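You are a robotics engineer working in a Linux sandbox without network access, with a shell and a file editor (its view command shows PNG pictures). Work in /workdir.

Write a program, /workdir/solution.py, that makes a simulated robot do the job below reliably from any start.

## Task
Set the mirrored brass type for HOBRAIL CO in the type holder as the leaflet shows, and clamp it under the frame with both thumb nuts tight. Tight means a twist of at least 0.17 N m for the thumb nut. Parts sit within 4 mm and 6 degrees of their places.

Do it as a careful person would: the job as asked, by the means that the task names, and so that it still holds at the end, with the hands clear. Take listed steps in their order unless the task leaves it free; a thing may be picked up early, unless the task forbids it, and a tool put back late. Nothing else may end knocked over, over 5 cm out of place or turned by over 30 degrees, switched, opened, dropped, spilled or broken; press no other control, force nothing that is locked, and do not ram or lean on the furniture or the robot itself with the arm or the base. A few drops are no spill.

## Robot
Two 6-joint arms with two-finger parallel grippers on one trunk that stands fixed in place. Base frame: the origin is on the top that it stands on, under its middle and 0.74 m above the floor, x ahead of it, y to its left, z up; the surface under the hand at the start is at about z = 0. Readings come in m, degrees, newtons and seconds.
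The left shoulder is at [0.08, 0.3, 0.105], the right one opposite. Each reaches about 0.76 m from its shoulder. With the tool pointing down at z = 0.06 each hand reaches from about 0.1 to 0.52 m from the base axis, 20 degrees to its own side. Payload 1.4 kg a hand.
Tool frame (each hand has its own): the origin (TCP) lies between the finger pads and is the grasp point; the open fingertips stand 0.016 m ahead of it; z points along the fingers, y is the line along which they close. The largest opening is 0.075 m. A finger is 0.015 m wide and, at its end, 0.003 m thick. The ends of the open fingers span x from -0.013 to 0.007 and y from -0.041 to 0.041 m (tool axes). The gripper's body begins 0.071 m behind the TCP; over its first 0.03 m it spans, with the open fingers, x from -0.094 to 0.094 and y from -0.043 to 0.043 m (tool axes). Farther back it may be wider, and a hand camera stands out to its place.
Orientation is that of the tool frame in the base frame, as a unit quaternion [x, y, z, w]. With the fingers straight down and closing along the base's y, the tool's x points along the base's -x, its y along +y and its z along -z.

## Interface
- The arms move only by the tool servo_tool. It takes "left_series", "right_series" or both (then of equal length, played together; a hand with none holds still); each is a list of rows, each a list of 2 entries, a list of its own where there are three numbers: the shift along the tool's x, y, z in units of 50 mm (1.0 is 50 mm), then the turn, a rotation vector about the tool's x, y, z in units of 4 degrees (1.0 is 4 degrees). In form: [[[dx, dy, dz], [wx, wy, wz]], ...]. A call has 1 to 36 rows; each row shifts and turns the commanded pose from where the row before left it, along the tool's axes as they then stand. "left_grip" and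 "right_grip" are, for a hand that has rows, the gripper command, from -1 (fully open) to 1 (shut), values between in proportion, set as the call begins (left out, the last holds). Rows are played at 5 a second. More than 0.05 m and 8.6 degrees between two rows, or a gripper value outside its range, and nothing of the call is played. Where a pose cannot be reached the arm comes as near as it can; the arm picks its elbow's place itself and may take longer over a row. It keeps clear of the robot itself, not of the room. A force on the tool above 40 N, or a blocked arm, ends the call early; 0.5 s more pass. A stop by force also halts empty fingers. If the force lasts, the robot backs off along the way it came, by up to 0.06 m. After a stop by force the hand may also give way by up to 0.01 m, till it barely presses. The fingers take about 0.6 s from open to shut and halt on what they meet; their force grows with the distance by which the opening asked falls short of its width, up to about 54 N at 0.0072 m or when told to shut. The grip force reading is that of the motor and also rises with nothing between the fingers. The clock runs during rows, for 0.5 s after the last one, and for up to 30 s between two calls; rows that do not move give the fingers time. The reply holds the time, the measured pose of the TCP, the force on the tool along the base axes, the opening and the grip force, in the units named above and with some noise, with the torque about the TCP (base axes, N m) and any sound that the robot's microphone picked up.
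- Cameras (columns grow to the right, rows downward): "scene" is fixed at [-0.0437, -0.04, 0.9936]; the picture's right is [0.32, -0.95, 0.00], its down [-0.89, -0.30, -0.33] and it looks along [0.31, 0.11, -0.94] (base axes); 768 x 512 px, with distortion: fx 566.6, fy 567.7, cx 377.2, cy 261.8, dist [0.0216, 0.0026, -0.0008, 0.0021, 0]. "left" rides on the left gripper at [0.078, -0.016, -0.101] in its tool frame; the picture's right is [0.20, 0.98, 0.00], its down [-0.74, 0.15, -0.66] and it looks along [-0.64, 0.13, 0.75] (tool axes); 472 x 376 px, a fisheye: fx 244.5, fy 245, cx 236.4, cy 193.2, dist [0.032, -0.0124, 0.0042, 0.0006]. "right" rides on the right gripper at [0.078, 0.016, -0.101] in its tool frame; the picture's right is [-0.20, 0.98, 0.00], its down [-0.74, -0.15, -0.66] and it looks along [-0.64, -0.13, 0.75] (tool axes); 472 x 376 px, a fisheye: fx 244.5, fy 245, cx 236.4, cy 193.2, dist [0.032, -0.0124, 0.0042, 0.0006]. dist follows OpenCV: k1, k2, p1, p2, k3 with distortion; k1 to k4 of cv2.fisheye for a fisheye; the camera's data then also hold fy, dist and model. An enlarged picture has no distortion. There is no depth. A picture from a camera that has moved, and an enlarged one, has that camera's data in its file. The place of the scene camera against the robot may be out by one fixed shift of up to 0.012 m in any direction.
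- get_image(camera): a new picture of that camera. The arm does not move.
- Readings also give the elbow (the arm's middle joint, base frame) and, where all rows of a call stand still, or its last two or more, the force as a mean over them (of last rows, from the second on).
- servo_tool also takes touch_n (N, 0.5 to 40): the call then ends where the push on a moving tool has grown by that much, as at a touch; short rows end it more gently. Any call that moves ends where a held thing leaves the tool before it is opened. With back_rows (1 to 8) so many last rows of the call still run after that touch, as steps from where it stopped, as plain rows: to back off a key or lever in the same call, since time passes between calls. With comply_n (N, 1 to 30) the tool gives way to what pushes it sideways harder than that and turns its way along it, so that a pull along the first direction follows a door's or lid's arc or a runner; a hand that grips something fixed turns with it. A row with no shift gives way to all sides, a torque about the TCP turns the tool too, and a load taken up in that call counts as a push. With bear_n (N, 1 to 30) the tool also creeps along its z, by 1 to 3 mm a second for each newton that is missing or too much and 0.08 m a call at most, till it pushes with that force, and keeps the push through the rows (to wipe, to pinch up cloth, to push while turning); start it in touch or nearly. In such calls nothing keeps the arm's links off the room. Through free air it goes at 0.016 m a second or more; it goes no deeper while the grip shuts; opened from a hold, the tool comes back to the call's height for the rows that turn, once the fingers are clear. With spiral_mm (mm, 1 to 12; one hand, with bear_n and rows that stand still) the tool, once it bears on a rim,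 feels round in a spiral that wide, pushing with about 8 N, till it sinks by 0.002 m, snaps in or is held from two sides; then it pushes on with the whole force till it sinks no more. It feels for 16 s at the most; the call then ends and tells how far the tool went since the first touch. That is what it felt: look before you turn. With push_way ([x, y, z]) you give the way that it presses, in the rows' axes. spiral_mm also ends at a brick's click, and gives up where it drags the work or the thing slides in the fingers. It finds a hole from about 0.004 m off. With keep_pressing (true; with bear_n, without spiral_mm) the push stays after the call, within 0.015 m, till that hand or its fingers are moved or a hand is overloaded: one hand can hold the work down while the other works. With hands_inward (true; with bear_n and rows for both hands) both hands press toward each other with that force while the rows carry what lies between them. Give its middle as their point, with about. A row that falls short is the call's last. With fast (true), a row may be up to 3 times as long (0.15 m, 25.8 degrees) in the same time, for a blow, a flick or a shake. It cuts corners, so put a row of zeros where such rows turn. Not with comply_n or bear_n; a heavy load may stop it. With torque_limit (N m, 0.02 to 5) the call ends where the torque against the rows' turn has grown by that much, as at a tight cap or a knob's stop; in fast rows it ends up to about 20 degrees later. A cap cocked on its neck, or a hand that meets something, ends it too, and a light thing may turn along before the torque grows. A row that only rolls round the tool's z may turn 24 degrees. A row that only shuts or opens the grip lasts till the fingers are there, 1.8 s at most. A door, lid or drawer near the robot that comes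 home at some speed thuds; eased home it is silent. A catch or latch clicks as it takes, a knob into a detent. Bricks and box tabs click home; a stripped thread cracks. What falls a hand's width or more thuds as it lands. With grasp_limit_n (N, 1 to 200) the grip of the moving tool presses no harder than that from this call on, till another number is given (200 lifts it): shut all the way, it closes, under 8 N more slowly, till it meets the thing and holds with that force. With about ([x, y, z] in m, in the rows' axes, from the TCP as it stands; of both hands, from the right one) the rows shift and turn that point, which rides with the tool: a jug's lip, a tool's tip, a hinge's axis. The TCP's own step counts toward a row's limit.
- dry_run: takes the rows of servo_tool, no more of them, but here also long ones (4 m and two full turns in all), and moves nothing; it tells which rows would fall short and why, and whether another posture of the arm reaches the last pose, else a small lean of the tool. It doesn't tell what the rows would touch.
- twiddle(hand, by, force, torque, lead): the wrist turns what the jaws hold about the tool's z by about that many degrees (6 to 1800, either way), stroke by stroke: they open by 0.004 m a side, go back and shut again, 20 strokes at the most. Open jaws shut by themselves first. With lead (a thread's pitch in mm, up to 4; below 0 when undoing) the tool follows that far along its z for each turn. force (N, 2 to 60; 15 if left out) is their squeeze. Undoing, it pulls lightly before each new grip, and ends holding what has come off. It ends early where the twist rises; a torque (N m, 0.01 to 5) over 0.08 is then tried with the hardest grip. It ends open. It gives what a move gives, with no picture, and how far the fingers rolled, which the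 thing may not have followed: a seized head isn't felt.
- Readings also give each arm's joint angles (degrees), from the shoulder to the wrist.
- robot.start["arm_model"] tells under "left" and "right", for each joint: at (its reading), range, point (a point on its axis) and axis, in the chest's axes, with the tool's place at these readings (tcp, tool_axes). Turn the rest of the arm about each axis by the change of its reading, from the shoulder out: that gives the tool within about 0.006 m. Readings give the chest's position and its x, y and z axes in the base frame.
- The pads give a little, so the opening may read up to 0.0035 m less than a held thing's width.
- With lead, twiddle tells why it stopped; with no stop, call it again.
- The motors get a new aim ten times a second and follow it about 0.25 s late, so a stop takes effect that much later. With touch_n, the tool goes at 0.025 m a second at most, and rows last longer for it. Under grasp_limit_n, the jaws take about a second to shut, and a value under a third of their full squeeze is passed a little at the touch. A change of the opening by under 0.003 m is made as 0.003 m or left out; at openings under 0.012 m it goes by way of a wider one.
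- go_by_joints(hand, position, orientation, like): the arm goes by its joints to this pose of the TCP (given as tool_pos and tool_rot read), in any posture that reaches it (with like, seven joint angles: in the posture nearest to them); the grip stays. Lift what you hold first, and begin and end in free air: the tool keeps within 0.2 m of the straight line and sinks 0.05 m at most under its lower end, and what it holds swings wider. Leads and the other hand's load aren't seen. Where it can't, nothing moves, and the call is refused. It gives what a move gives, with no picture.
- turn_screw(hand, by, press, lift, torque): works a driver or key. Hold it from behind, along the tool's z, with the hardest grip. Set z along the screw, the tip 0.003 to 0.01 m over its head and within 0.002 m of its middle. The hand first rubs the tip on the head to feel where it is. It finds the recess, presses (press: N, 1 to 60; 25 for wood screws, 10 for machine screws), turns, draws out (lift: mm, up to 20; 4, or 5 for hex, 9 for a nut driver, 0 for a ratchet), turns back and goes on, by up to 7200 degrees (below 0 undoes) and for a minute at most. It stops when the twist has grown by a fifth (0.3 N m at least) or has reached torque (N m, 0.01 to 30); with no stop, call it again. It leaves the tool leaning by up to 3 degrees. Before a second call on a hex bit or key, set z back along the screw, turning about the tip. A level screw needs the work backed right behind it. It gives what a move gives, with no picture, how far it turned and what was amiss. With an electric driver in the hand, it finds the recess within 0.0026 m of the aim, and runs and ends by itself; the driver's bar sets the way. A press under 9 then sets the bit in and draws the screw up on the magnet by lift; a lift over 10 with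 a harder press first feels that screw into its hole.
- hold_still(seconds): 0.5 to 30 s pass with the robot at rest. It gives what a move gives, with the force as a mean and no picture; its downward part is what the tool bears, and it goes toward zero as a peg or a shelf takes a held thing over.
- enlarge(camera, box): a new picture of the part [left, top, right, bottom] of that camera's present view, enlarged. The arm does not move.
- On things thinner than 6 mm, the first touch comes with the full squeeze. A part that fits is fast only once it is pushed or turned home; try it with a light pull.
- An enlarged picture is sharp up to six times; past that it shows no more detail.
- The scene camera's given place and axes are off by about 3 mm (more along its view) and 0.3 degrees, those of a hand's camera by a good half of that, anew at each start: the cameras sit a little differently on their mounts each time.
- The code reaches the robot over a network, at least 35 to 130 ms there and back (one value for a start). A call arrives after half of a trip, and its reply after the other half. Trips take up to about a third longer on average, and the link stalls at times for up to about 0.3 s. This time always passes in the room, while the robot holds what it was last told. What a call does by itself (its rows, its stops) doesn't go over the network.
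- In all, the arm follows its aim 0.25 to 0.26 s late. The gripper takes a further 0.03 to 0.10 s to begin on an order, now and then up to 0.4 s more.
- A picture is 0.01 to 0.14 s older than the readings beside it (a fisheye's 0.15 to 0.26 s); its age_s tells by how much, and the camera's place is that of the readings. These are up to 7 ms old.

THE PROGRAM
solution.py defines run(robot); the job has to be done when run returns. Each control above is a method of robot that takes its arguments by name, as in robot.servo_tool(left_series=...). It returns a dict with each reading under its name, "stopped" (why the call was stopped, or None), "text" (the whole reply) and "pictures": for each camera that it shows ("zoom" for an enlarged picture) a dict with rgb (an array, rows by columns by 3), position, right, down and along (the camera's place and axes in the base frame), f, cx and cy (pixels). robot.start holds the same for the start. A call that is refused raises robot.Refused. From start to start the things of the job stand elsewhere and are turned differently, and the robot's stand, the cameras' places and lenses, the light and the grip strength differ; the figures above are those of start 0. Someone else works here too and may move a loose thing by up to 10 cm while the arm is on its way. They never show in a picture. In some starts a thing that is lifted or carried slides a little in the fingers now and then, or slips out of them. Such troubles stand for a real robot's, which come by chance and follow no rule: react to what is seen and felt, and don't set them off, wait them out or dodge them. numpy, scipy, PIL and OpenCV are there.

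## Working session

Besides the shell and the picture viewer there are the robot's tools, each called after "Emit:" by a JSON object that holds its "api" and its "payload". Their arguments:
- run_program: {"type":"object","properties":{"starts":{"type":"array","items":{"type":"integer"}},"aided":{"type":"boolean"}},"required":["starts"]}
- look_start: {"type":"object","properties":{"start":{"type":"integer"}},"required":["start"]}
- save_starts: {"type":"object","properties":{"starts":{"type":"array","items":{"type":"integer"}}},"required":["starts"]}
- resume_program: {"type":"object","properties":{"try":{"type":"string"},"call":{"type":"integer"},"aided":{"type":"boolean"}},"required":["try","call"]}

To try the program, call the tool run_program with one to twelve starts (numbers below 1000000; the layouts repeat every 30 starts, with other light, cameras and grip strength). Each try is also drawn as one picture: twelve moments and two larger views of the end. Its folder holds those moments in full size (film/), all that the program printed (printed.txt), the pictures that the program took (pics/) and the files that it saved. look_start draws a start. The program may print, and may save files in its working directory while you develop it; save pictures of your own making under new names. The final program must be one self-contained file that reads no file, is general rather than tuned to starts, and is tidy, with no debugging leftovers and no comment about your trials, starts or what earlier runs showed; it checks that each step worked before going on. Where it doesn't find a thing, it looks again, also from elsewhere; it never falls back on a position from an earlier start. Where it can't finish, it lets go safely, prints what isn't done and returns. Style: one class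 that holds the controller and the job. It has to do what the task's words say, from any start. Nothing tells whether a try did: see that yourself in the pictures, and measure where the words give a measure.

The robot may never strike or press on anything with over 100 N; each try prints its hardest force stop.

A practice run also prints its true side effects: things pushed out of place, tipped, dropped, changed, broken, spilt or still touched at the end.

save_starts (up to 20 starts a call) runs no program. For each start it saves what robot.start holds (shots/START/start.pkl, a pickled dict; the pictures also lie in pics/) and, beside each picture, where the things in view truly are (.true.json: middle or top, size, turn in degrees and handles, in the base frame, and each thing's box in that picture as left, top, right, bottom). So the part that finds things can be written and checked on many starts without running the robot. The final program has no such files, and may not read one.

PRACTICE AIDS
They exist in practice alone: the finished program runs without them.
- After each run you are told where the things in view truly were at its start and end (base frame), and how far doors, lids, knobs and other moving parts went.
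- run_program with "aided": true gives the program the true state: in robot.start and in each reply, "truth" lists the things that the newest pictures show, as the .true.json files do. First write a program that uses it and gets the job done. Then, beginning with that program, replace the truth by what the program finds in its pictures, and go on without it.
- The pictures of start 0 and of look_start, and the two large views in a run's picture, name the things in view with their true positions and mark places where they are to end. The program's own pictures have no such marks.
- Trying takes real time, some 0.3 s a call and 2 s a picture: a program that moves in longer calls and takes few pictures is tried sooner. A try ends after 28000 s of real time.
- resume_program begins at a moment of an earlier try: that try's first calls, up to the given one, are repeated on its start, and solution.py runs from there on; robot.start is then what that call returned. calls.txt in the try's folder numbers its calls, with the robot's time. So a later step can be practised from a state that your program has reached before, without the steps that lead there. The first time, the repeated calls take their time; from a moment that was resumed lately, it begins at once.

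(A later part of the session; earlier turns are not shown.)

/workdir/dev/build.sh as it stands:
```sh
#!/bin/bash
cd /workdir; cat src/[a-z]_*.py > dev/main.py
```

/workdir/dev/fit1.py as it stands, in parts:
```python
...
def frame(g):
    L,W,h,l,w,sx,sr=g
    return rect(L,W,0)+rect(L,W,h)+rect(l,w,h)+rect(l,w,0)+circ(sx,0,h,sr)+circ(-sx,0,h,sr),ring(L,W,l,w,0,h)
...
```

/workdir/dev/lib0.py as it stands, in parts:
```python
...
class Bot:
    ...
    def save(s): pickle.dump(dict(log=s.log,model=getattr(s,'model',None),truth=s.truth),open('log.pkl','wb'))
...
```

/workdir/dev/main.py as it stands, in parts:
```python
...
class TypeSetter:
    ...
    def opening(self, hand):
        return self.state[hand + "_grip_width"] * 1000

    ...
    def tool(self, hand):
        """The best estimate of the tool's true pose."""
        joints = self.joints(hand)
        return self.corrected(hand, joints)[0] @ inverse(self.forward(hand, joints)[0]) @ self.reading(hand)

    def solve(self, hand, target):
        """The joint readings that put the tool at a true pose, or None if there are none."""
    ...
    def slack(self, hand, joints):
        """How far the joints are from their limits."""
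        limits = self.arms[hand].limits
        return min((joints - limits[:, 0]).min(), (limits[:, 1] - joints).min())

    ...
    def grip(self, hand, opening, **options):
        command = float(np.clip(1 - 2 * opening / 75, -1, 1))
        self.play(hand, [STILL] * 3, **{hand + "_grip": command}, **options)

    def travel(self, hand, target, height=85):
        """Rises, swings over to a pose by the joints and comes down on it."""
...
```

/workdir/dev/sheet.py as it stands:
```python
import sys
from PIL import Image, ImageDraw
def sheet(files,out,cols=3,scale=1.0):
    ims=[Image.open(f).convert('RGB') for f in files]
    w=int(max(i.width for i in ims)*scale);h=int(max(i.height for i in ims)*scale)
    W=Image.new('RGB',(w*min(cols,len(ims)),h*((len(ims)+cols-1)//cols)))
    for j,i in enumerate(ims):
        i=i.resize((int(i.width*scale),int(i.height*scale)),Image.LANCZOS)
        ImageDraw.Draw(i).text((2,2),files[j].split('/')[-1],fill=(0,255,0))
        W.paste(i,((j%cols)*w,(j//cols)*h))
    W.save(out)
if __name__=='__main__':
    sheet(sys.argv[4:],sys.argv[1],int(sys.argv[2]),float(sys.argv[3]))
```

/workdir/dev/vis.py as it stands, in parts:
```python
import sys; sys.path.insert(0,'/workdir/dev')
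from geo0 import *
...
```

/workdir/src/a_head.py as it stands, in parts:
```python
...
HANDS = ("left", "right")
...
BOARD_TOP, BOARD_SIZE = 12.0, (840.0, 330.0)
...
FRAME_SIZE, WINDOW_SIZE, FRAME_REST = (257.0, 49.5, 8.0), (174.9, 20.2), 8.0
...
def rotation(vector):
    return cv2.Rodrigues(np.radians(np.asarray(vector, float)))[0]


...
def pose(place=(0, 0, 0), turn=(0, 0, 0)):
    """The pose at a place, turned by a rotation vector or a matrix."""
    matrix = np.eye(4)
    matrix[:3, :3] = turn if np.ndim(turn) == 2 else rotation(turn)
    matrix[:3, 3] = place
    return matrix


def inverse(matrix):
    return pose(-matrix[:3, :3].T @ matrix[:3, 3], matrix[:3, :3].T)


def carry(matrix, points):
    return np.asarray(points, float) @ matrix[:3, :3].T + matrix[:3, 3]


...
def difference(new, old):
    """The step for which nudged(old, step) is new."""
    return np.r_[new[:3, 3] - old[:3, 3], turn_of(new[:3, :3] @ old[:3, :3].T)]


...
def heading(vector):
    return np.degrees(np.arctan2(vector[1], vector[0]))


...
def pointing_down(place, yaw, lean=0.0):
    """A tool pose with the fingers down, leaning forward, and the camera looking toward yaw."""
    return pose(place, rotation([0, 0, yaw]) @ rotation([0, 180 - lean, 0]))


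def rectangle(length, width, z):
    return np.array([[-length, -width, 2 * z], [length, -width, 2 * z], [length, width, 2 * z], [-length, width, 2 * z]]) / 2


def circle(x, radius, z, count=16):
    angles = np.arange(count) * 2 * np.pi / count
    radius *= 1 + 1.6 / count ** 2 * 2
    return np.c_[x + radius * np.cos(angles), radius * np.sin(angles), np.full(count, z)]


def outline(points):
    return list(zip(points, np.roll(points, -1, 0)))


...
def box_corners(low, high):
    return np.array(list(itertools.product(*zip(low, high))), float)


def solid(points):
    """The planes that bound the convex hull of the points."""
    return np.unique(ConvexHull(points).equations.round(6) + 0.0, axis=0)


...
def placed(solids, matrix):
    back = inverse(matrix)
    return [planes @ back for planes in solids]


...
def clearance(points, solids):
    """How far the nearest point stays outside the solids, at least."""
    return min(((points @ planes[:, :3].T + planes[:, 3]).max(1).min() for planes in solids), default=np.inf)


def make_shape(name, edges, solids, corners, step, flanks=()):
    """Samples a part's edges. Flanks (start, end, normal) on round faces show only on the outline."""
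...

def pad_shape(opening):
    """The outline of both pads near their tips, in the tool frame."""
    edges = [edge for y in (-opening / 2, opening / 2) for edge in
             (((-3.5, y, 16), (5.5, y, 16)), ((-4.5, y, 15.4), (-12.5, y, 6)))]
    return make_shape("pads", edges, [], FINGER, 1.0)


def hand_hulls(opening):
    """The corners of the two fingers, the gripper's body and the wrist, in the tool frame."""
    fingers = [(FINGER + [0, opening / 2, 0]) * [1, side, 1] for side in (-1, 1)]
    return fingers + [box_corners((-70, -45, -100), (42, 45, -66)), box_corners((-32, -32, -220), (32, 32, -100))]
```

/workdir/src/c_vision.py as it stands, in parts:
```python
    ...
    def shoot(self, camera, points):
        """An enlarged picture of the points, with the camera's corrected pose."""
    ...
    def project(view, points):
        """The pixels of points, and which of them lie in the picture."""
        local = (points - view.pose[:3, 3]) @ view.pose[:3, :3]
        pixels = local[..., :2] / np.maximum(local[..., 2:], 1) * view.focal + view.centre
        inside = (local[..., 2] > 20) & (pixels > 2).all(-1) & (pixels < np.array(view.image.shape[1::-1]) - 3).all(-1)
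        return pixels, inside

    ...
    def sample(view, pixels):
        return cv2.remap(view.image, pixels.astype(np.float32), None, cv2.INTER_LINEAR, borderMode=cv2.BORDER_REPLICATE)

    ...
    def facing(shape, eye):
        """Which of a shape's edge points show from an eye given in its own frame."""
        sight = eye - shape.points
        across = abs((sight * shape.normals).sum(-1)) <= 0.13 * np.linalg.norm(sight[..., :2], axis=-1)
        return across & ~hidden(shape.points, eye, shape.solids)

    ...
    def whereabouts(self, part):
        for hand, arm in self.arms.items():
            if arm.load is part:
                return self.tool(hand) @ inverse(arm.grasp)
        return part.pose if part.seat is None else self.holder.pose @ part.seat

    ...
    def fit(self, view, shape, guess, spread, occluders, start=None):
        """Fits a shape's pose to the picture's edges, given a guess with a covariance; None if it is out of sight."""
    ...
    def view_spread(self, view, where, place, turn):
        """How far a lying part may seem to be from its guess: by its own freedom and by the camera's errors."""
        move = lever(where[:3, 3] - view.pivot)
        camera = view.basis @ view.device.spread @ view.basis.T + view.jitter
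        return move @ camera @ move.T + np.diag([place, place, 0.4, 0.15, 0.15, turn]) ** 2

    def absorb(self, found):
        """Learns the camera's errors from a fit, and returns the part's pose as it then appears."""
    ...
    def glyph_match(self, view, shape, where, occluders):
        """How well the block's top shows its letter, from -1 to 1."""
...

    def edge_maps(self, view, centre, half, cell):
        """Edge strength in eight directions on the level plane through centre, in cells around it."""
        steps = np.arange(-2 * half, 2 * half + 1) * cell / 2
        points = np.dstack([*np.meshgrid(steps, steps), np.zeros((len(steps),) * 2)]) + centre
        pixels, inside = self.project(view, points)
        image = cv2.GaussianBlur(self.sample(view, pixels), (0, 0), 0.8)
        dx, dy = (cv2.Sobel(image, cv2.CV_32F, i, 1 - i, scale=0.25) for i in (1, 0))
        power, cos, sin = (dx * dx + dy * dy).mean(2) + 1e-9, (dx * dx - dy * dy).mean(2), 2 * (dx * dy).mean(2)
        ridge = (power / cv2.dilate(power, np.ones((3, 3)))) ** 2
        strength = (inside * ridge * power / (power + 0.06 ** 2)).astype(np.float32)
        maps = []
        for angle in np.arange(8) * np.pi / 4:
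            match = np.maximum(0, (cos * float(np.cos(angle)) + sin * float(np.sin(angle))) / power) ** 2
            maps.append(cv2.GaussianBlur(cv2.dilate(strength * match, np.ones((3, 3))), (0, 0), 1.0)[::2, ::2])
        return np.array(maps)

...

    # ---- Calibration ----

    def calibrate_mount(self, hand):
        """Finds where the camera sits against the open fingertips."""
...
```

```bash
cd /workdir/src; python3 - <<'E'
s=open('c_vision.py').read()
a=s.index("    def edge_maps(");b=s.index("    # ---- Calibration ----")
s=s[:a]+'''    def edge_maps(self, view, centre, radius, cell):
        """Edge strength in eight directions, on a grid in the level plane through centre."""
        half = int(radius / cell)
        steps = np.arange(-2 * half, 2 * half + 1) * cell / 2
        points = np.dstack([*np.meshgrid(steps, steps), np.zeros((len(steps),) * 2)]) + centre
        pixels, inside = self.project(view, points)
        image = cv2.GaussianBlur(self.sample(view, pixels), (0, 0), 0.8)
        dx, dy = (cv2.Sobel(image, cv2.CV_32F, i, 1 - i, scale=0.25) for i in (1, 0))
        power, cos, sin = (dx * dx + dy * dy).mean(2) + 1e-9, (dx * dx - dy * dy).mean(2), 2 * (dx * dy).mean(2)
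        ridge = (power / cv2.dilate(power, np.ones((3, 3)))) ** 2
        strength = inside * ridge * power / (power + 0.06 ** 2)
        layers = []
        for angle in np.arange(8) * np.pi / 4:
            match = np.maximum(0, (cos * float(np.cos(angle)) + sin * float(np.sin(angle))) / power) ** 2
            layers.append(cv2.GaussianBlur(cv2.dilate(strength * match, np.ones((3, 3))), (0, 0), 1.0)[::2, ::2])
        return Record(layers=np.array(layers), origin=centre - [half * cell, half * cell, 0], cell=cell, eye=view.pose[:3, 3])

    @staticmethod
    def cast(maps, points):
        """The cells of the edge maps in which points appear."""
        rays = points - maps.eye
        scale = (maps.origin[2] - maps.eye[2]) / np.minimum(rays[..., 2:], -5)
        return (maps.eye + rays * scale - maps.origin)[..., :2] / maps.cell

    def blank(self, maps, corners, margin):
        """Wipes the edges of a known thing from the maps."""
        mask = np.zeros(maps.layers.shape[1:], np.uint8)
        hull = cv2.convexHull(np.int32(self.cast(maps, corners).clip(-2e4, 2e4)))
        cv2.polylines(cv2.fillConvexPoly(mask, hull, 1), [hull], True, 1, int(2 * margin / maps.cell) + 1)
        maps.layers[:, mask > 0] = 0

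    def sweep(self, maps, shape, guess, yaws, radius, peaks=1):
        """Scores a part turned by each yaw and shifted about a guess; returns (score, pose) pairs, best first."""
        stride = max(1, len(shape.points) // 170)
        shape = Record(points=shape.points[::stride], runs=shape.runs[::stride], normals=shape.normals[::stride],
                       solids=shape.solids, corners=shape.corners)
        middle = carry(guess, shape.corners).mean(0)
        lying = np.array([pose(middle, [0, 0, yaw]) @ pose(-middle) @ guess for yaw in yaws])
        turns, places = lying[:, :3, :3], lying[:, None, :3, 3]
        shown = self.facing(shape, (maps.eye - places) @ turns)
        cells, ends = (self.cast(maps, points @ turns.transpose(0, 2, 1) + places)
                       for points in (shape.points, shape.points + shape.runs))
        runs = ends - cells
        weights = (np.linalg.norm(runs, axis=-1).clip(0, 4 / maps.cell) * shown).astype(np.float32)
        bins = np.rint(np.arctan2(runs[..., 1], runs[..., 0]) * 8 / np.pi + 4).astype(int) % 8
        span = int(radius / maps.cell)
        windows = sliding_window_view(maps.layers, (2 * span + 1,) * 2, axis=(1, 2))
        cells = np.rint(cells).astype(int) - span
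        shown &= ((cells >= 0) & (cells < windows.shape[1])).all(-1)
        results = []
        for i, use in enumerate(shown):
            scores = np.tensordot(weights[i, use], windows[bins[i, use], cells[i, use, 1], cells[i, use, 0]], 1)
            for _ in range(peaks):
                row, column = np.unravel_index(scores.argmax(), scores.shape)
                offset = np.array([column - span, row - span, 0]) * maps.cell
                results.append((scores[row, column] / weights[i].sum(), pose(offset) @ lying[i]))
                scores[max(0, row - 20):row + 21, max(0, column - 20):column + 21] = 0
        return sorted(results, key=lambda result: -result[0])

    def locate(self, view, part, guess, place, turn):
        """Finds a lying part near a guess that is good to place (mm) and turn (degrees); None if it is not there."""
        shape, spread = part.shape, self.view_spread(view, guess, place, turn)
        size = np.ptp(shape.corners[:, 0]) / 2
        cell = 1.0 if size < 30 else 2.0
        radius, swing = 2.5 * np.sqrt(spread[0, 0] + spread[1, 1]), 2.5 * np.sqrt(spread[5, 5])
        count = int(swing * size / cell / 100)
        maps = self.edge_maps(view, guess[:3, 3] + [0, 0, shape.plane], radius + size + 45, cell)
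        starts = self.sweep(maps, shape, guess, np.linspace(-swing, swing, 2 * count + 3) * (count > 0), radius)
        occluders = self.occluders(view, part)
        fits = [self.fit(view, shape, guess, spread, occluders, start) for start in (None, starts[0][1], starts[1][1])]
        fits = [found for found in fits if found is not None]
        return max(fits, key=lambda found: found.score - 0.003 * found.strain ** 2, default=None)

'''+s[b:]
open('c_vision.py','w').write(s)
s=open('a_head.py').read()
s=s.replace('''def pad_shape(''','''def board_shape():
    top = rectangle(*BOARD_SIZE, 0)
    shape = make_shape("board", outline(top), [], top, 12)
    shape.plane = 0
    return shape


def pad_shape(''')
open('a_head.py','w').write(s)
E
cat > d_find.py <<'E'
    def calibrate_arm(self, hand):
        """Learns an arm's errors from varied views of the holder and the frame."""
        options = [(part, target, self.solve(hand, target)) for part in (self.frame, self.holder)
                   for end in (-80, 0, 80) for target in self.vantages(hand, carry(part.pose, [end, 0, 0]), (110, 130), 15)]
        visited, good = [self.joints(hand)], 0
        while options and good < 8 and len(visited) < 12:
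            novelty = [min(np.linalg.norm((joints - other) * [2, 2, 2, 2, 2, 1]) for other in visited) for _, _, joints in options]
            _, target, joints = options.pop(int(np.argmax(novelty) if good else np.argmin(novelty)))
            visited.append(joints)
            self.travel(hand, target, 110)
            for part in (self.frame, self.holder):
                view = self.shoot(hand, carry(part.pose, part.shape.corners * [1.1, 1.8, 1]))
                found = view and self.locate(view, part, part.pose, 1.5, 0.3)
                if found and found.share > 0.45 and found.score > 0.6 and found.strain < 6:
                    self.absorb(found)
                    good += 1
        return good >= 3

    def vantages(self, hand, point, heights, margin=6):
        """Tool poses from which the hand's camera has a clear view of a point."""
        for yaw, lean, height in itertools.product(range(-180, 180, 30), (0, 20), heights):
            target = pointing_down([0, 0, height], yaw, lean)
            eye = carry(target, self.arms[hand].mount[:3, 3])
            ahead = (eye[2] - point[2]) * np.tan(np.radians(lean * 0.6 + 12))
            target[:2, 3] = point[:2] - eye[:2] - rotation([0, 0, yaw])[:2, 0] * ahead
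            if self.feasible(hand, target, 40, margin):
                yield target

    # ---- The bench ----

    def park(self, hand, bearing=50, radius=220):
        arm = self.arms[hand]
        place = arm.points[0] * [1, 1, 0] + rotation([0, 0, bearing * arm.side]) @ [radius, 0, 150]
        self.travel(hand, pointing_down(place, bearing * arm.side, 22), 110)

    def find_fixtures(self):
        """Finds the board, the holder and the frame through the scene camera."""
        view = self.shoot("scene", box_corners((60, -520, 0), (560, 620, 0)))
        shape, middle = board_shape(), np.array([300.0, 0, BOARD_TOP])
        start = self.sweep(self.edge_maps(view, middle, 750, 4), shape, pose(middle), np.arange(70, 110, 0.7), 250)[0][1]
        board = self.fit(view, shape, start, self.view_spread(view, start, 6, 1), [])
        view = self.shoot("scene", box_corners((80, -280, 0), (500, 420, 0)))
        choices = []
        for part, floor in ((self.holder, 0), (self.frame, FRAME_REST)):
            maps = self.edge_maps(view, middle + [0, 0, floor + part.shape.plane], 460, 2.5)
            starts = []
            for _, start in self.sweep(maps, part.shape, pose(middle + [0, 0, floor]), np.arange(0, 180, 1.5), 300, 3):
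                if len(starts) < 3 and all(np.linalg.norm(start[:3, 3] - other[:3, 3]) > 35 for other in starts):
                    starts.append(start)
            fits = [self.fit(view, part.shape, start, self.view_spread(view, start, 5, 1.5), []) for start in starts]
            choices.append([found for found in fits if found is not None])

        def merit(pair):
            tops = [carry(found.pose, [(x, y, found.shape.plane) for x in range(-100, 101, 20) for y in (-18, 18)]) for found in pair]
            dark, bright = (np.median(self.sample(view, self.project(view, top)[0][None])) for top in tops)
            apart = np.linalg.norm(pair[0].pose[:2, 3] - pair[1].pose[:2, 3]) > 45
            return pair[0].score + pair[1].score + 0.2 * np.sign(bright - dark) - 2 * (not apart)

        pair = max(itertools.product(*choices), key=merit, default=None)
        if pair is None or board is None or board.score < 0.3:
            return False
        self.board = self.levelled(board.pose, BOARD_TOP)
        for part, rough, floor in zip((self.holder, self.frame), pair, (0, FRAME_REST)):
            guess = self.levelled(rough.pose, BOARD_TOP + floor)
            view = self.shoot("scene", carry(guess, part.shape.corners * [1.1, 1.5, 1]))
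            found = self.locate(view, part, guess, 4, 0.5)
            if found is None or found.score < 0.55:
                return False
            part.pose = self.levelled(self.absorb(found), BOARD_TOP + floor)
        return True

    @staticmethod
    def levelled(where, height):
        """A long part's pose laid flat at a height, with its x axis toward the robot's left."""
        return pose([*where[:2, 3], height], [0, 0, heading(where[:3, 0]) % 180])

    def floor(self, point):
        """The height of the board or the table at a point."""
        on_board = (abs(carry(inverse(self.board), point)[:2]) < np.array(BOARD_SIZE) / 2).all()
        return BOARD_TOP if on_board else 0.0

    def surroundings(self, hand):
        """The leaflet behind the board and the robot's own posts, as solids."""
        edge = -BOARD_SIZE[1] / 2 - 6
        leaflet = [(x, y, z) for x in (-600, 600) for y, z in ((edge, -20), (edge - 130, 300), (edge - 400, 300), (edge - 400, -20))]
        posts = [arm.points[0] * [1, 1, 0] for arm in self.arms.values()] + [np.zeros(3)]
        return [solid(carry(self.board, leaflet))] + [
            solid(np.vstack([circle(0, 42, z, 8) for z in (-20, 150)]) + post) for post in posts]

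    def hand_points(self, hand, opening):
        """Points spread over the fingers, the body and the camera, in the tool frame."""
        points = [box_corners(*(self.arms[hand].mount[:3, 3] + [[-14, -14, -24], [20, 14, 8]]))]
        for hull in hand_hulls(opening):
            first, second = np.triu_indices(len(hull), 1)
            points += [hull] + [hull[first] + (hull[second] - hull[first]) * share for share in (0.2, 0.5)]
        return np.vstack(points)

    def feasible(self, hand, target, opening, margin):
        """Whether the arm reaches a pose and keeps a margin to the surroundings there."""
        joints = self.solve(hand, target)
        if joints is None or self.slack(hand, joints) < 4:
            return False
        return clearance(carry(target, self.hand_points(hand, opening)), self.surroundings(hand)) > margin

    # ---- Loose parts ----

    def judge(self, found):
        """Rates a fit of a small part from 0 to about 1, by its edges and its letter."""
        shape, view = found.shape, found.view
        if shape.glyph is None or carry(found.pose, [0, 0, 10])[2] - found.pose[2, 3] < 8:
            return found.score
        return 0.6 * found.score + 0.45 * self.glyph_match(view, shape, found.pose, view.blockers)

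    def identify(self, view, maps, centre, kinds):
        """The part, out of (shape, rest) kinds, that best explains the edges near centre."""
        trials = []
        for shape, rest in kinds:
            yaws = np.arange(0, (shape.period or 1) if rest == 0 else 360, 7.5)
            for score, start in self.sweep(maps, shape, pose(centre) @ shape.rests[rest], yaws, 11)[:3]:
                if rest == 0 and shape.glyph is not None:
                    score = 0.8 * score + 0.15 * self.glyph_match(view, shape, start, [])
                trials.append((score, shape, rest, start))
        trials.sort(key=lambda trial: -trial[0])
        occluders = view.blockers + [planes for part in (self.holder, self.frame) for planes in placed(part.shape.solids, self.whereabouts(part))]
        fits = []
        for score, shape, rest, start in trials[:8]:
            found = score > 0.2 and self.fit(view, shape, start, self.view_spread(view, start, 1.2, 4), occluders)
            if found and found.share > 0.6:
                found.rest, found.merit = rest, self.judge(found)
                fits.append(found)
        return max(fits, key=lambda found: found.merit, default=None)

    def spot(self, view, centre, radius, kinds):
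        """All small parts that a picture shows within a square around centre."""
        maps = self.edge_maps(view, np.r_[centre[:2], BOARD_TOP + 22], radius + 45, 1.0)
        if view.camera != "scene":
            for hull in hand_hulls(self.opening(view.camera))[:3]:
                self.blank(maps, carry(self.tool(view.camera), hull), 3)
        for part in (self.holder, self.frame):
            self.blank(maps, carry(self.whereabouts(part), part.shape.corners), 2)
        sums = np.array([cv2.blur(layer, (24, 24)) for layer in maps.layers])
        busy = np.minimum(sums[:4], sums[4:]).max(0)
        columns, rows = np.meshgrid(*[np.arange(len(busy))] * 2)
        ground = maps.origin + np.dstack([columns, rows, 0 * rows])
        local = carry(inverse(self.board), ground)
        busy[(abs(ground - centre)[..., :2] > radius).any(-1) | (local[..., 1] < -BOARD_SIZE[1] / 2)] = 0
        finds = []
        for _ in range(14):
            peak = np.unravel_index(busy.argmax(), busy.shape)
            if busy[peak] < 0.035:
                break
            floor = self.floor(ground[peak])
            middle = maps.eye + (ground[peak] - maps.eye) * (floor + 15 - maps.eye[2]) / (maps.origin[2] - maps.eye[2])
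            found = self.identify(view, maps, np.r_[middle[:2], floor], kinds)
            busy[np.hypot(rows - peak[0], columns - peak[1]) < 15] = 0
            if found and found.merit > 0.55:
                finds.append(found)
                column, row = self.cast(maps, carry(found.pose, found.shape.corners).mean(0))
                busy[np.hypot(rows - row, columns - column) < 24] = 0
        return finds

E
cat > ../dev/harness.py <<'E'
import sys,time,pickle,os; sys.path.insert(0,'/workdir/dev')
from main import *
import main
from PIL import Image
np.set_printoptions(precision=2,suppress=True,linewidth=170)
def overlay(s,found,name,rgb=None):
    v=found.view; im=(np.exp(v.image)-25).clip(0,255); im=(255*(im/255)**.7).astype(np.uint8)
    u,ok=s.project(v,carry(found.pose,found.shape.points[found.shown]))
    for x,y in u[ok]: im[int(round(y)),int(round(x))]=(255,0,0); im[int(round(y)),int(round(x))+1]=(255,0,0)
    cv2.putText(im,f'{found.shape.name} {found.score:.2f} sh{found.share:.2f} st{found.strain:.1f}',(4,14),0,.45,(0,255,0),1)
    if name: Image.fromarray(im).save(name+'.jpg',quality=88)
    return im
NAMES={**{c:f'letter {c.lower()} block' for c in 'HOBRAILC'},'_':'spacer block','nut':'thumb nut','holder':'type holder','frame':'clamp frame','board':'type board'}
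class Dev(TypeSetter):
    def __init__(s,robot):
        s.truth=robot.start.get('truth'); s.n=0; s.calls=0; s.lf=open('dbg.txt','w'); s.t0=time.time()
        super().__init__(robot)
    def log(s,*a): print(f'[{s.calls} t={s.state["t"]:.0f}]',*a,file=s.lf,flush=True)
    def call(s,name,**k):
        r=super().call(name,**k); s.calls+=1
        if r.get('stopped'): s.log('STOP',name,r['stopped'][:200])
        if r.get('truth'): s.truth=r['truth']
        s.last=r
        return r
    def true(s,name,where):
        c=[t for t in s.truth or [] if t['name']==NAMES[name]]
        if not c: return ''
        t=min(c,key=lambda t:np.linalg.norm(np.array(t['centre'][:2])*1000-where[:2,3]))
        return f"err {where[:2,3]-np.array(t['centre'][:2])*1000} yaw {(heading(where[:3,0])-t['yaw']+90)%180-90:.1f} tz {t['centre'][2]} tilt {t.get('tilt')}"
    def show(s,tag,f):
        s.n+=1
        if f is None: s.log(s.n,tag,None); return
        overlay(s,f,f'v{s.n:03d}')
        s.log(s.n,tag,f.view.camera,f.shape.name,f'sc {f.score:.2f} sh {f.share:.2f} st {f.strain:.1f}',difference(f.pose,f.guess).round(1),s.true(f.shape.name,f.pose) if f.shape.name in NAMES else '')
    def locate(s,view,part,*a,**k):
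        f=super().locate(view,part,*a,**k); s.show('locate',f); return f
    def snapshot(s,name,**k):
        d={a:b for a,b in s.__dict__.items() if a not in('robot','lf','last')}; d.update(k); pickle.dump(d,open(name,'wb'))
def restore(name):
    s=Dev.__new__(Dev); s.__dict__.update(pickle.load(open(name,'rb'))); s.lf=sys.stdout; return s
E
../dev/build.sh; cd ..; cat > solution.py <<'E'
import sys; sys.path.insert(0,'/workdir/dev')
from harness import *
def run(robot):
    s=Dev(robot)
    for h in HANDS: s.park(h)
    ok=s.find_fixtures(); s.log('fix',ok,s.scene.errors,s.board is not None and s.true('board',s.board),time.time()-s.t0)
    if not ok: return
    views=[]
    for h in HANDS:
        s.travel(h,pointing_down([280,250*s.arms[h].side,120],0),110)
        ok=s.calibrate_mount(h); s.log('mount',h,ok,s.arms[h].mount_error)
        s.grip(h,30)
        ok=s.calibrate_arm(h); s.log('cal',h,ok,s.arms[h].errors,np.sqrt(np.diag(s.arms[h].spread)),time.time()-s.t0)
        side=s.arms[h].side
        for x,y in itertools.product((180,300,420),(60,200,340,480)):
            P=np.array([x,y*side,20.]); loc=carry(inverse(s.board),P)
            if abs(loc[0])>470: continue
            c=list(s.vantages(h,P,(120,)))
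            if not c: s.log('novantage',P); continue
            t=min(c,key=lambda t:np.abs(s.solve(h,t)-[s.solve(h,t)[0],0,0,0,90,0])[[4,5]].sum()+ (t[2,2]>-.99)*40)
            s.travel(h,t,110); v=s.shoot(h,box_corners(P-[85,90,0],P+[85,90,0])); v.image=v.image.astype(np.float16); views.append((v,P,{k:x for k,x in s.state.items() if k not in('truth','text','pictures')}))
        s.park(h)
    for x,y in itertools.product((220,420),(-330,-110,110,330,500)):
        P=np.array([x,y,20.]); v=s.shoot('scene',box_corners(P-[115,125,0],P+[115,125,0]))
        if v: v.image=v.image.astype(np.float16); views.append((v,P,None))
    s.snapshot('snap.pkl',views=views)
E
```

```text
(no output)
```

Emit:
{"api": "run_program", "payload": {"starts": [0,14], "aided": true}}

```text
start 0: the program ran to its end; ended at 166 s after 99 calls; force stops 0; side effects: none; picture: runs/009_start0/film.png
truly, at the start (base frame, m): type holder middle [0.192, 0.244, 0.03], turned 107.0 degrees; letter h block middle [0.193, -0.185, 0.024], turned -17.0 degrees; letter o block middle [0.322, 0.369, 0.024], turned -70.0 degrees; letter b block middle [0.385, -0.223, 0.024], turned -55.0 degrees; letter r block middle [0.383, 0.391, 0.024], turned 51.0 degrees; letter a block middle [0.29, 0.28, 0.024], turned -90.0 degrees; letter i block middle [0.302, 0.118, 0.024], turned -47.0 degrees; letter l block middle [0.425, -0.069, 0.024], turned -108.0 degrees; spacer block middle [0.29, 0.335, 0.024], turned -90.0 degrees; letter c block middle [0.282, -0.284, 0.024], turned 66.0 degrees; letter o block middle [0.431, 0.247, 0.024], turned 80.0 degrees; clamp frame middle [0.38, 0.09, 0.024], turned -90.0 degrees; thumb nut middle [0.431, 0.177, 0.02], turned -98.0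 degrees; thumb nut middle [0.333, -0.109, 0.02], turned -6.0 degrees; type board middle [0.345, 0.09, 0.01], turned -90.0 degrees; blue t-shirt middle [0.282, -0.519, 0.032], its own corners (two of the hem, then the upper outer ends) [[0.361, -0.515, 0.001], [0.289, -0.523, 0.001], [0.233, -0.421, 0.001], [0.337, -0.596, 0.001]], the middle of its top edge [0.198, -0.497, 0.005], 20% lying open
truly, at the end (base frame, m): type holder middle [0.192, 0.244, 0.03], turned 107.0 degrees; letter h block middle [0.193, -0.185, 0.024], turned -17.0 degrees; letter o block middle [0.322, 0.369, 0.024], turned -70.0 degrees; letter b block middle [0.385, -0.223, 0.024], turned -55.0 degrees; letter r block middle [0.383, 0.391, 0.024], turned 51.0 degrees; letter a block middle [0.29, 0.28, 0.024], turned -90.0 degrees; letter i block middle [0.302, 0.118, 0.024], turned -47.0 degrees; letter l block middle [0.425, -0.069, 0.024], turned -108.0 degrees; spacer block middle [0.29, 0.335, 0.024], turned -90.0 degrees; letter c block middle [0.282, -0.284, 0.024], turned 66.0 degrees; letter o block middle [0.431, 0.247, 0.024], turned 80.0 degrees; clamp frame middle [0.38, 0.09, 0.024], turned -90.0 degrees; thumb nut middle [0.431, 0.177, 0.02], turned -98.0 degrees; thumb nut middle [0.333, -0.109, 0.02], turned -6.0 degrees; blue t-shirt middle [0.282, -0.519, 0.032], its own corners (two of the hem, then the upper outer ends) [[0.361, -0.515, 0.001], [0.289, -0.523, 0.001], [0.233, -0.421, 0.001], [0.337, -0.596, 0.001]], the middle of its top edge [0.198, -0.497, 0.005], 20% lying open; type board middle [0.345, 0.09, 0.01], turned -90.0 degrees

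start 14: the program ran to its end; ended at 173 s after 100 calls; force stops 0; side effects: none; picture: runs/009_start14/film.png
truly, at the start (base frame, m): type holder middle [0.211, 0.028, 0.03], turned 62.0 degrees; letter h block middle [0.281, -0.237, 0.024], turned 118.0 degrees; letter o block middle [0.255, 0.401, 0.024], turned -177.0 degrees; letter b block middle [0.354, -0.248, 0.024], turned -65.0 degrees; letter r block middle [0.384, 0.454, 0.024], turned -32.0 degrees; letter a block middle [0.248, 0.337, 0.024], turned 140.0 degrees; letter i block middle [0.386, -0.092, 0.024], turned -128.0 degrees; letter l block middle [0.471, 0.094, 0.024], turned 18.0 degrees; spacer block middle [0.144, 0.273, 0.007], turned 112.0 degrees; letter c block middle [0.201, -0.166, 0.024], turned 58.0 degrees; letter o block middle [0.43, 0.217, 0.024], turned 64.0 degrees; clamp frame middle [0.375, 0.093, 0.024], turned -91.0 degrees; thumb nut middle [0.365, 0.265, 0.02], turned 142.0 degrees; thumb nut middle [0.473, 0.048, 0.02], turned 31.0 degrees; type board middle [0.34, 0.094, 0.01], turned -91.0 degrees; blue t-shirt middle [0.282, -0.519, 0.032], its own corners (two of the hem, then the upper outer ends) [[0.361, -0.515, 0.001], [0.289, -0.523, 0.001], [0.233, -0.421, 0.001], [0.337, -0.596, 0.001]], the middle of its top edge [0.198, -0.497, 0.005], 20% lying open
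truly, at the end (base frame, m): type holder middle [0.211, 0.028, 0.03], turned 62.0 degrees; letter h block middle [0.281, -0.237, 0.024], turned 118.0 degrees; letter o block middle [0.255, 0.401, 0.024], turned -177.0 degrees; letter b block middle [0.354, -0.248, 0.024], turned -65.0 degrees; letter r block middle [0.384, 0.454, 0.024], turned -32.0 degrees; letter a block middle [0.248, 0.337, 0.024], turned 140.0 degrees; letter i block middle [0.386, -0.092, 0.024], turned -128.0 degrees; letter l block middle [0.471, 0.094, 0.024], turned 18.0 degrees; spacer block middle [0.144, 0.273, 0.007], turned 112.0 degrees; letter c block middle [0.201, -0.166, 0.024], turned 58.0 degrees; letter o block middle [0.43, 0.217, 0.024], turned 64.0 degrees; clamp frame middle [0.375, 0.093, 0.024], turned -91.0 degrees; thumb nut middle [0.365, 0.265, 0.02], turned 142.0 degrees; thumb nut middle [0.473, 0.048, 0.02], turned 31.0 degrees; blue t-shirt middle [0.282, -0.519, 0.032], its own corners (two of the hem, then the upper outer ends) [[0.361, -0.515, 0.001], [0.289, -0.523, 0.001], [0.233, -0.421, 0.001], [0.337, -0.596, 0.001]], the middle of its top edge [0.198, -0.497, 0.005], 20% lying open; type board middle [0.34, 0.094, 0.01], turned -91.0 degrees
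```

```bash
cd /workdir; cat runs/009_start0/dbg.txt | cut -c1-200; grep -v locate runs/009_start14/dbg.txt | cut -c1-200; python3 dev/sheet.py dev/a.png 4 0.8 $(ls runs/009_start0/v0{01,02,03,04,05,06,07,08,13,14,15,16}.jpg)
```

```text
[5 t=7] 1 locate scene holder sc 0.87 sh 1.00 st 0.7 [-0.3 -0.1  1.4  0.   0.1 -0.2] err [ 2.97 -8.05] yaw 0.2 tz 0.03 tilt 0
[6 t=7] 2 locate scene frame sc 0.82 sh 1.00 st 1.2 [-0.  -0.3  1.3  0.1 -0.   0. ] err [ 3.93 -9.  ] yaw 0.2 tz 0.024 tilt 0
[6 t=7] fix True [-2.37] err [ 2.66 -9.59] yaw 0.2 tz 0.01 tilt 0 5.86207914352417
[8 t=12] mount left True [-0.59  0.96  2.29]
[11 t=16] 3 locate left frame sc 0.88 sh 0.34 st 1.3 [ 2.  10.1 -0.5 -0.8  0.   2.5] err [5.94 1.07] yaw 2.7 tz 0.024 tilt 0
[12 t=16] 4 locate left holder sc 0.81 sh 0.90 st 2.2 [-4.5  3.5 -0.9 -0.  -2.3  2.4] err [-1.49 -4.52] yaw 2.6 tz 0.03 tilt 0
[14 t=20] 5 locate left frame sc 0.83 sh 0.44 st 2.3 [-10.5   0.3 -11.7   0.7   2.   -0.6] err [-6.53 -8.69] yaw -0.4 tz 0.024 tilt 0
[16 t=25] 6 locate left frame sc 0.83 sh 0.95 st 3.4 [ -3.4   5.9 -12.8   0.4   2.1  -0.4] err [ 0.56 -3.12] yaw -0.2 tz 0.024 tilt 0
[17 t=25] 7 locate left holder sc 0.86 sh 0.90 st 2.0 [-3.  -1.9  1.7  0.   0.9  0.4] err [-0.06 -9.99] yaw 0.5 tz 0.03 tilt 0
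[19 t=32] 8 locate left frame sc 0.88 sh 0.70 st 2.0 [ -2.4  -2.  -11.4   0.8   1.1   0.3] err [  1.53 -10.95] yaw 0.5 tz 0.024 tilt 0
[20 t=32] 9 locate left holder sc 0.76 sh 0.83 st 1.6 [-0.4 -2.6 -3.  -0.7  0.1  0.2] err [  2.62 -10.65] yaw 0.4 tz 0.03 tilt 0
[22 t=38] 10 locate left holder sc 0.82 sh 0.45 st 2.5 [-0.5  4.6  2.4 -0.4  0.9  0.1] err [ 2.43 -3.42] yaw 0.3 tz 0.03 tilt 0
[25 t=51] 11 locate left frame sc 0.85 sh 1.00 st 1.1 [ 0.3 -0.3 -1.1 -0.2  0.3 -0.1] err [ 4.22 -9.32] yaw 0.1 tz 0.024 tilt 0
[26 t=51] 12 locate left holder sc 0.82 sh 0.64 st 1.1 [-2.1  0.7  0.1  0.2  0.3  0.1] err [ 0.83 -7.33] yaw 0.2 tz 0.03 tilt 0
[28 t=54] 13 locate left frame sc 0.90 sh 0.66 st 2.8 [ 1.   4.2 -6.2  0.4  1.2  0. ] err [ 4.9  -4.83] yaw 0.2 tz 0.024 tilt 0
[29 t=54] 14 locate left holder sc 0.87 sh 0.76 st 2.4 [-0.7  2.7  2.2  0.6  0.6 -0.1] err [ 2.26 -5.37] yaw 0.0 tz 0.03 tilt 0
[29 t=54] cal left True [ 0.24  0.4   0.12  0.44  0.9  -2.2  -0.05 -0.91 -0.52  3.56 -9.91 -0.1 ] [0.37 0.57 0.82 0.39 0.17 0.38 0.33 0.81 0.91 1.74 1.71 1.45] 27.521053075790405
[56 t=106] mount right True [2.13 1.3  2.08]
[59 t=112] 15 locate right frame sc 0.93 sh 0.71 st 1.2 [-10.8   6.2   1.3   0.7   1.7   1.9] err [-6.85 -2.81] yaw 2.1 tz 0.024 tilt 0
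[61 t=117] 16 locate right frame sc 0.86 sh 0.77 st 1.5 [ 2.5  2.4  2.1  0.9 -0.3  0.3] err [ 6.38 -6.56] yaw 0.5 tz 0.024 tilt 0
[62 t=117] 17 locate right holder sc 0.63 sh 0.74 st 1.1 [-0.2  0.1  1.4  0.3  0.4  0. ] err [ 2.73 -7.98] yaw 0.2 tz 0.03 tilt 0
[64 t=121] 18 locate right frame sc 0.78 sh 0.89 st 1.8 [ 2.7  1.9  4.   0.3 -0.4 -0.1] err [ 6.61 -7.09] yaw 0.2 tz 0.024 tilt 0
[65 t=121] 19 locate right holder sc 0.82 sh 0.90 st 1.4 [ 1.6 -0.2  1.4  0.3  0.4  0.1] err [ 4.58 -8.24] yaw 0.2 tz 0.03 tilt 0
[67 t=127] 20 locate right frame sc 0.83 sh 0.54 st 0.6 [-0.3  1.  -0.6 -0.1  0.1 -0. ] err [ 3.61 -7.95] yaw 0.2 tz 0.024 tilt 0
[69 t=132] 21 locate right frame sc 0.80 sh 1.00 st 1.3 [ 0.4  0.5 -1.1  0.1 -0.5  0.1] err [ 4.28 -8.49] yaw 0.4 tz 0.024 tilt 0
[70 t=132] 22 locate right holder sc 0.76 sh 1.00 st 0.7 [ 0.  -0.8 -0.7 -0.1  0.2  0.1] err [ 2.97 -8.87] yaw 0.2 tz 0.03 tilt 0
[70 t=132] cal right True [ 0.1  -0.13 -1.47  0.73  2.55  1.54  0.85 -0.65  0.06 -3.28 -4.32  0.21] [0.43 1.22 1.25 0.59 0.22 0.42 0.57 0.83 0.96 3.22 2.36 1.45] 64.45360612869263
[6 t=7] fix True [-4.73] err [-5.13  6.05] yaw 0.4 tz 0.01 tilt 0 5.840823650360107
[8 t=12] mount left True [ 2.94  0.66 -1.75]
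[28 t=61] cal left True [ 0.61 -0.38  0.08  0.8   2.19  0.54  0.07  0.24  0.2  -0.45  4.56  0.07] [0.28 0.84 0.93 0.44 0.2  0.28 0.46 0.77 0.88 1.76 1.81 1.45] 27.89963126182556
[55 t=110] mount right True [ 0.06 -1.33  3.28]
[71 t=136] cal right True [-0.13  0.53 -0.28  2.15  0.74  1.45 -0.14  0.38  0.56  5.27  4.23  0.23] [0.37 0.94 0.99 0.45 0.21 0.37 0.39 0.76 0.88 2.51 2.41 1.44] 64.95984840393066
```

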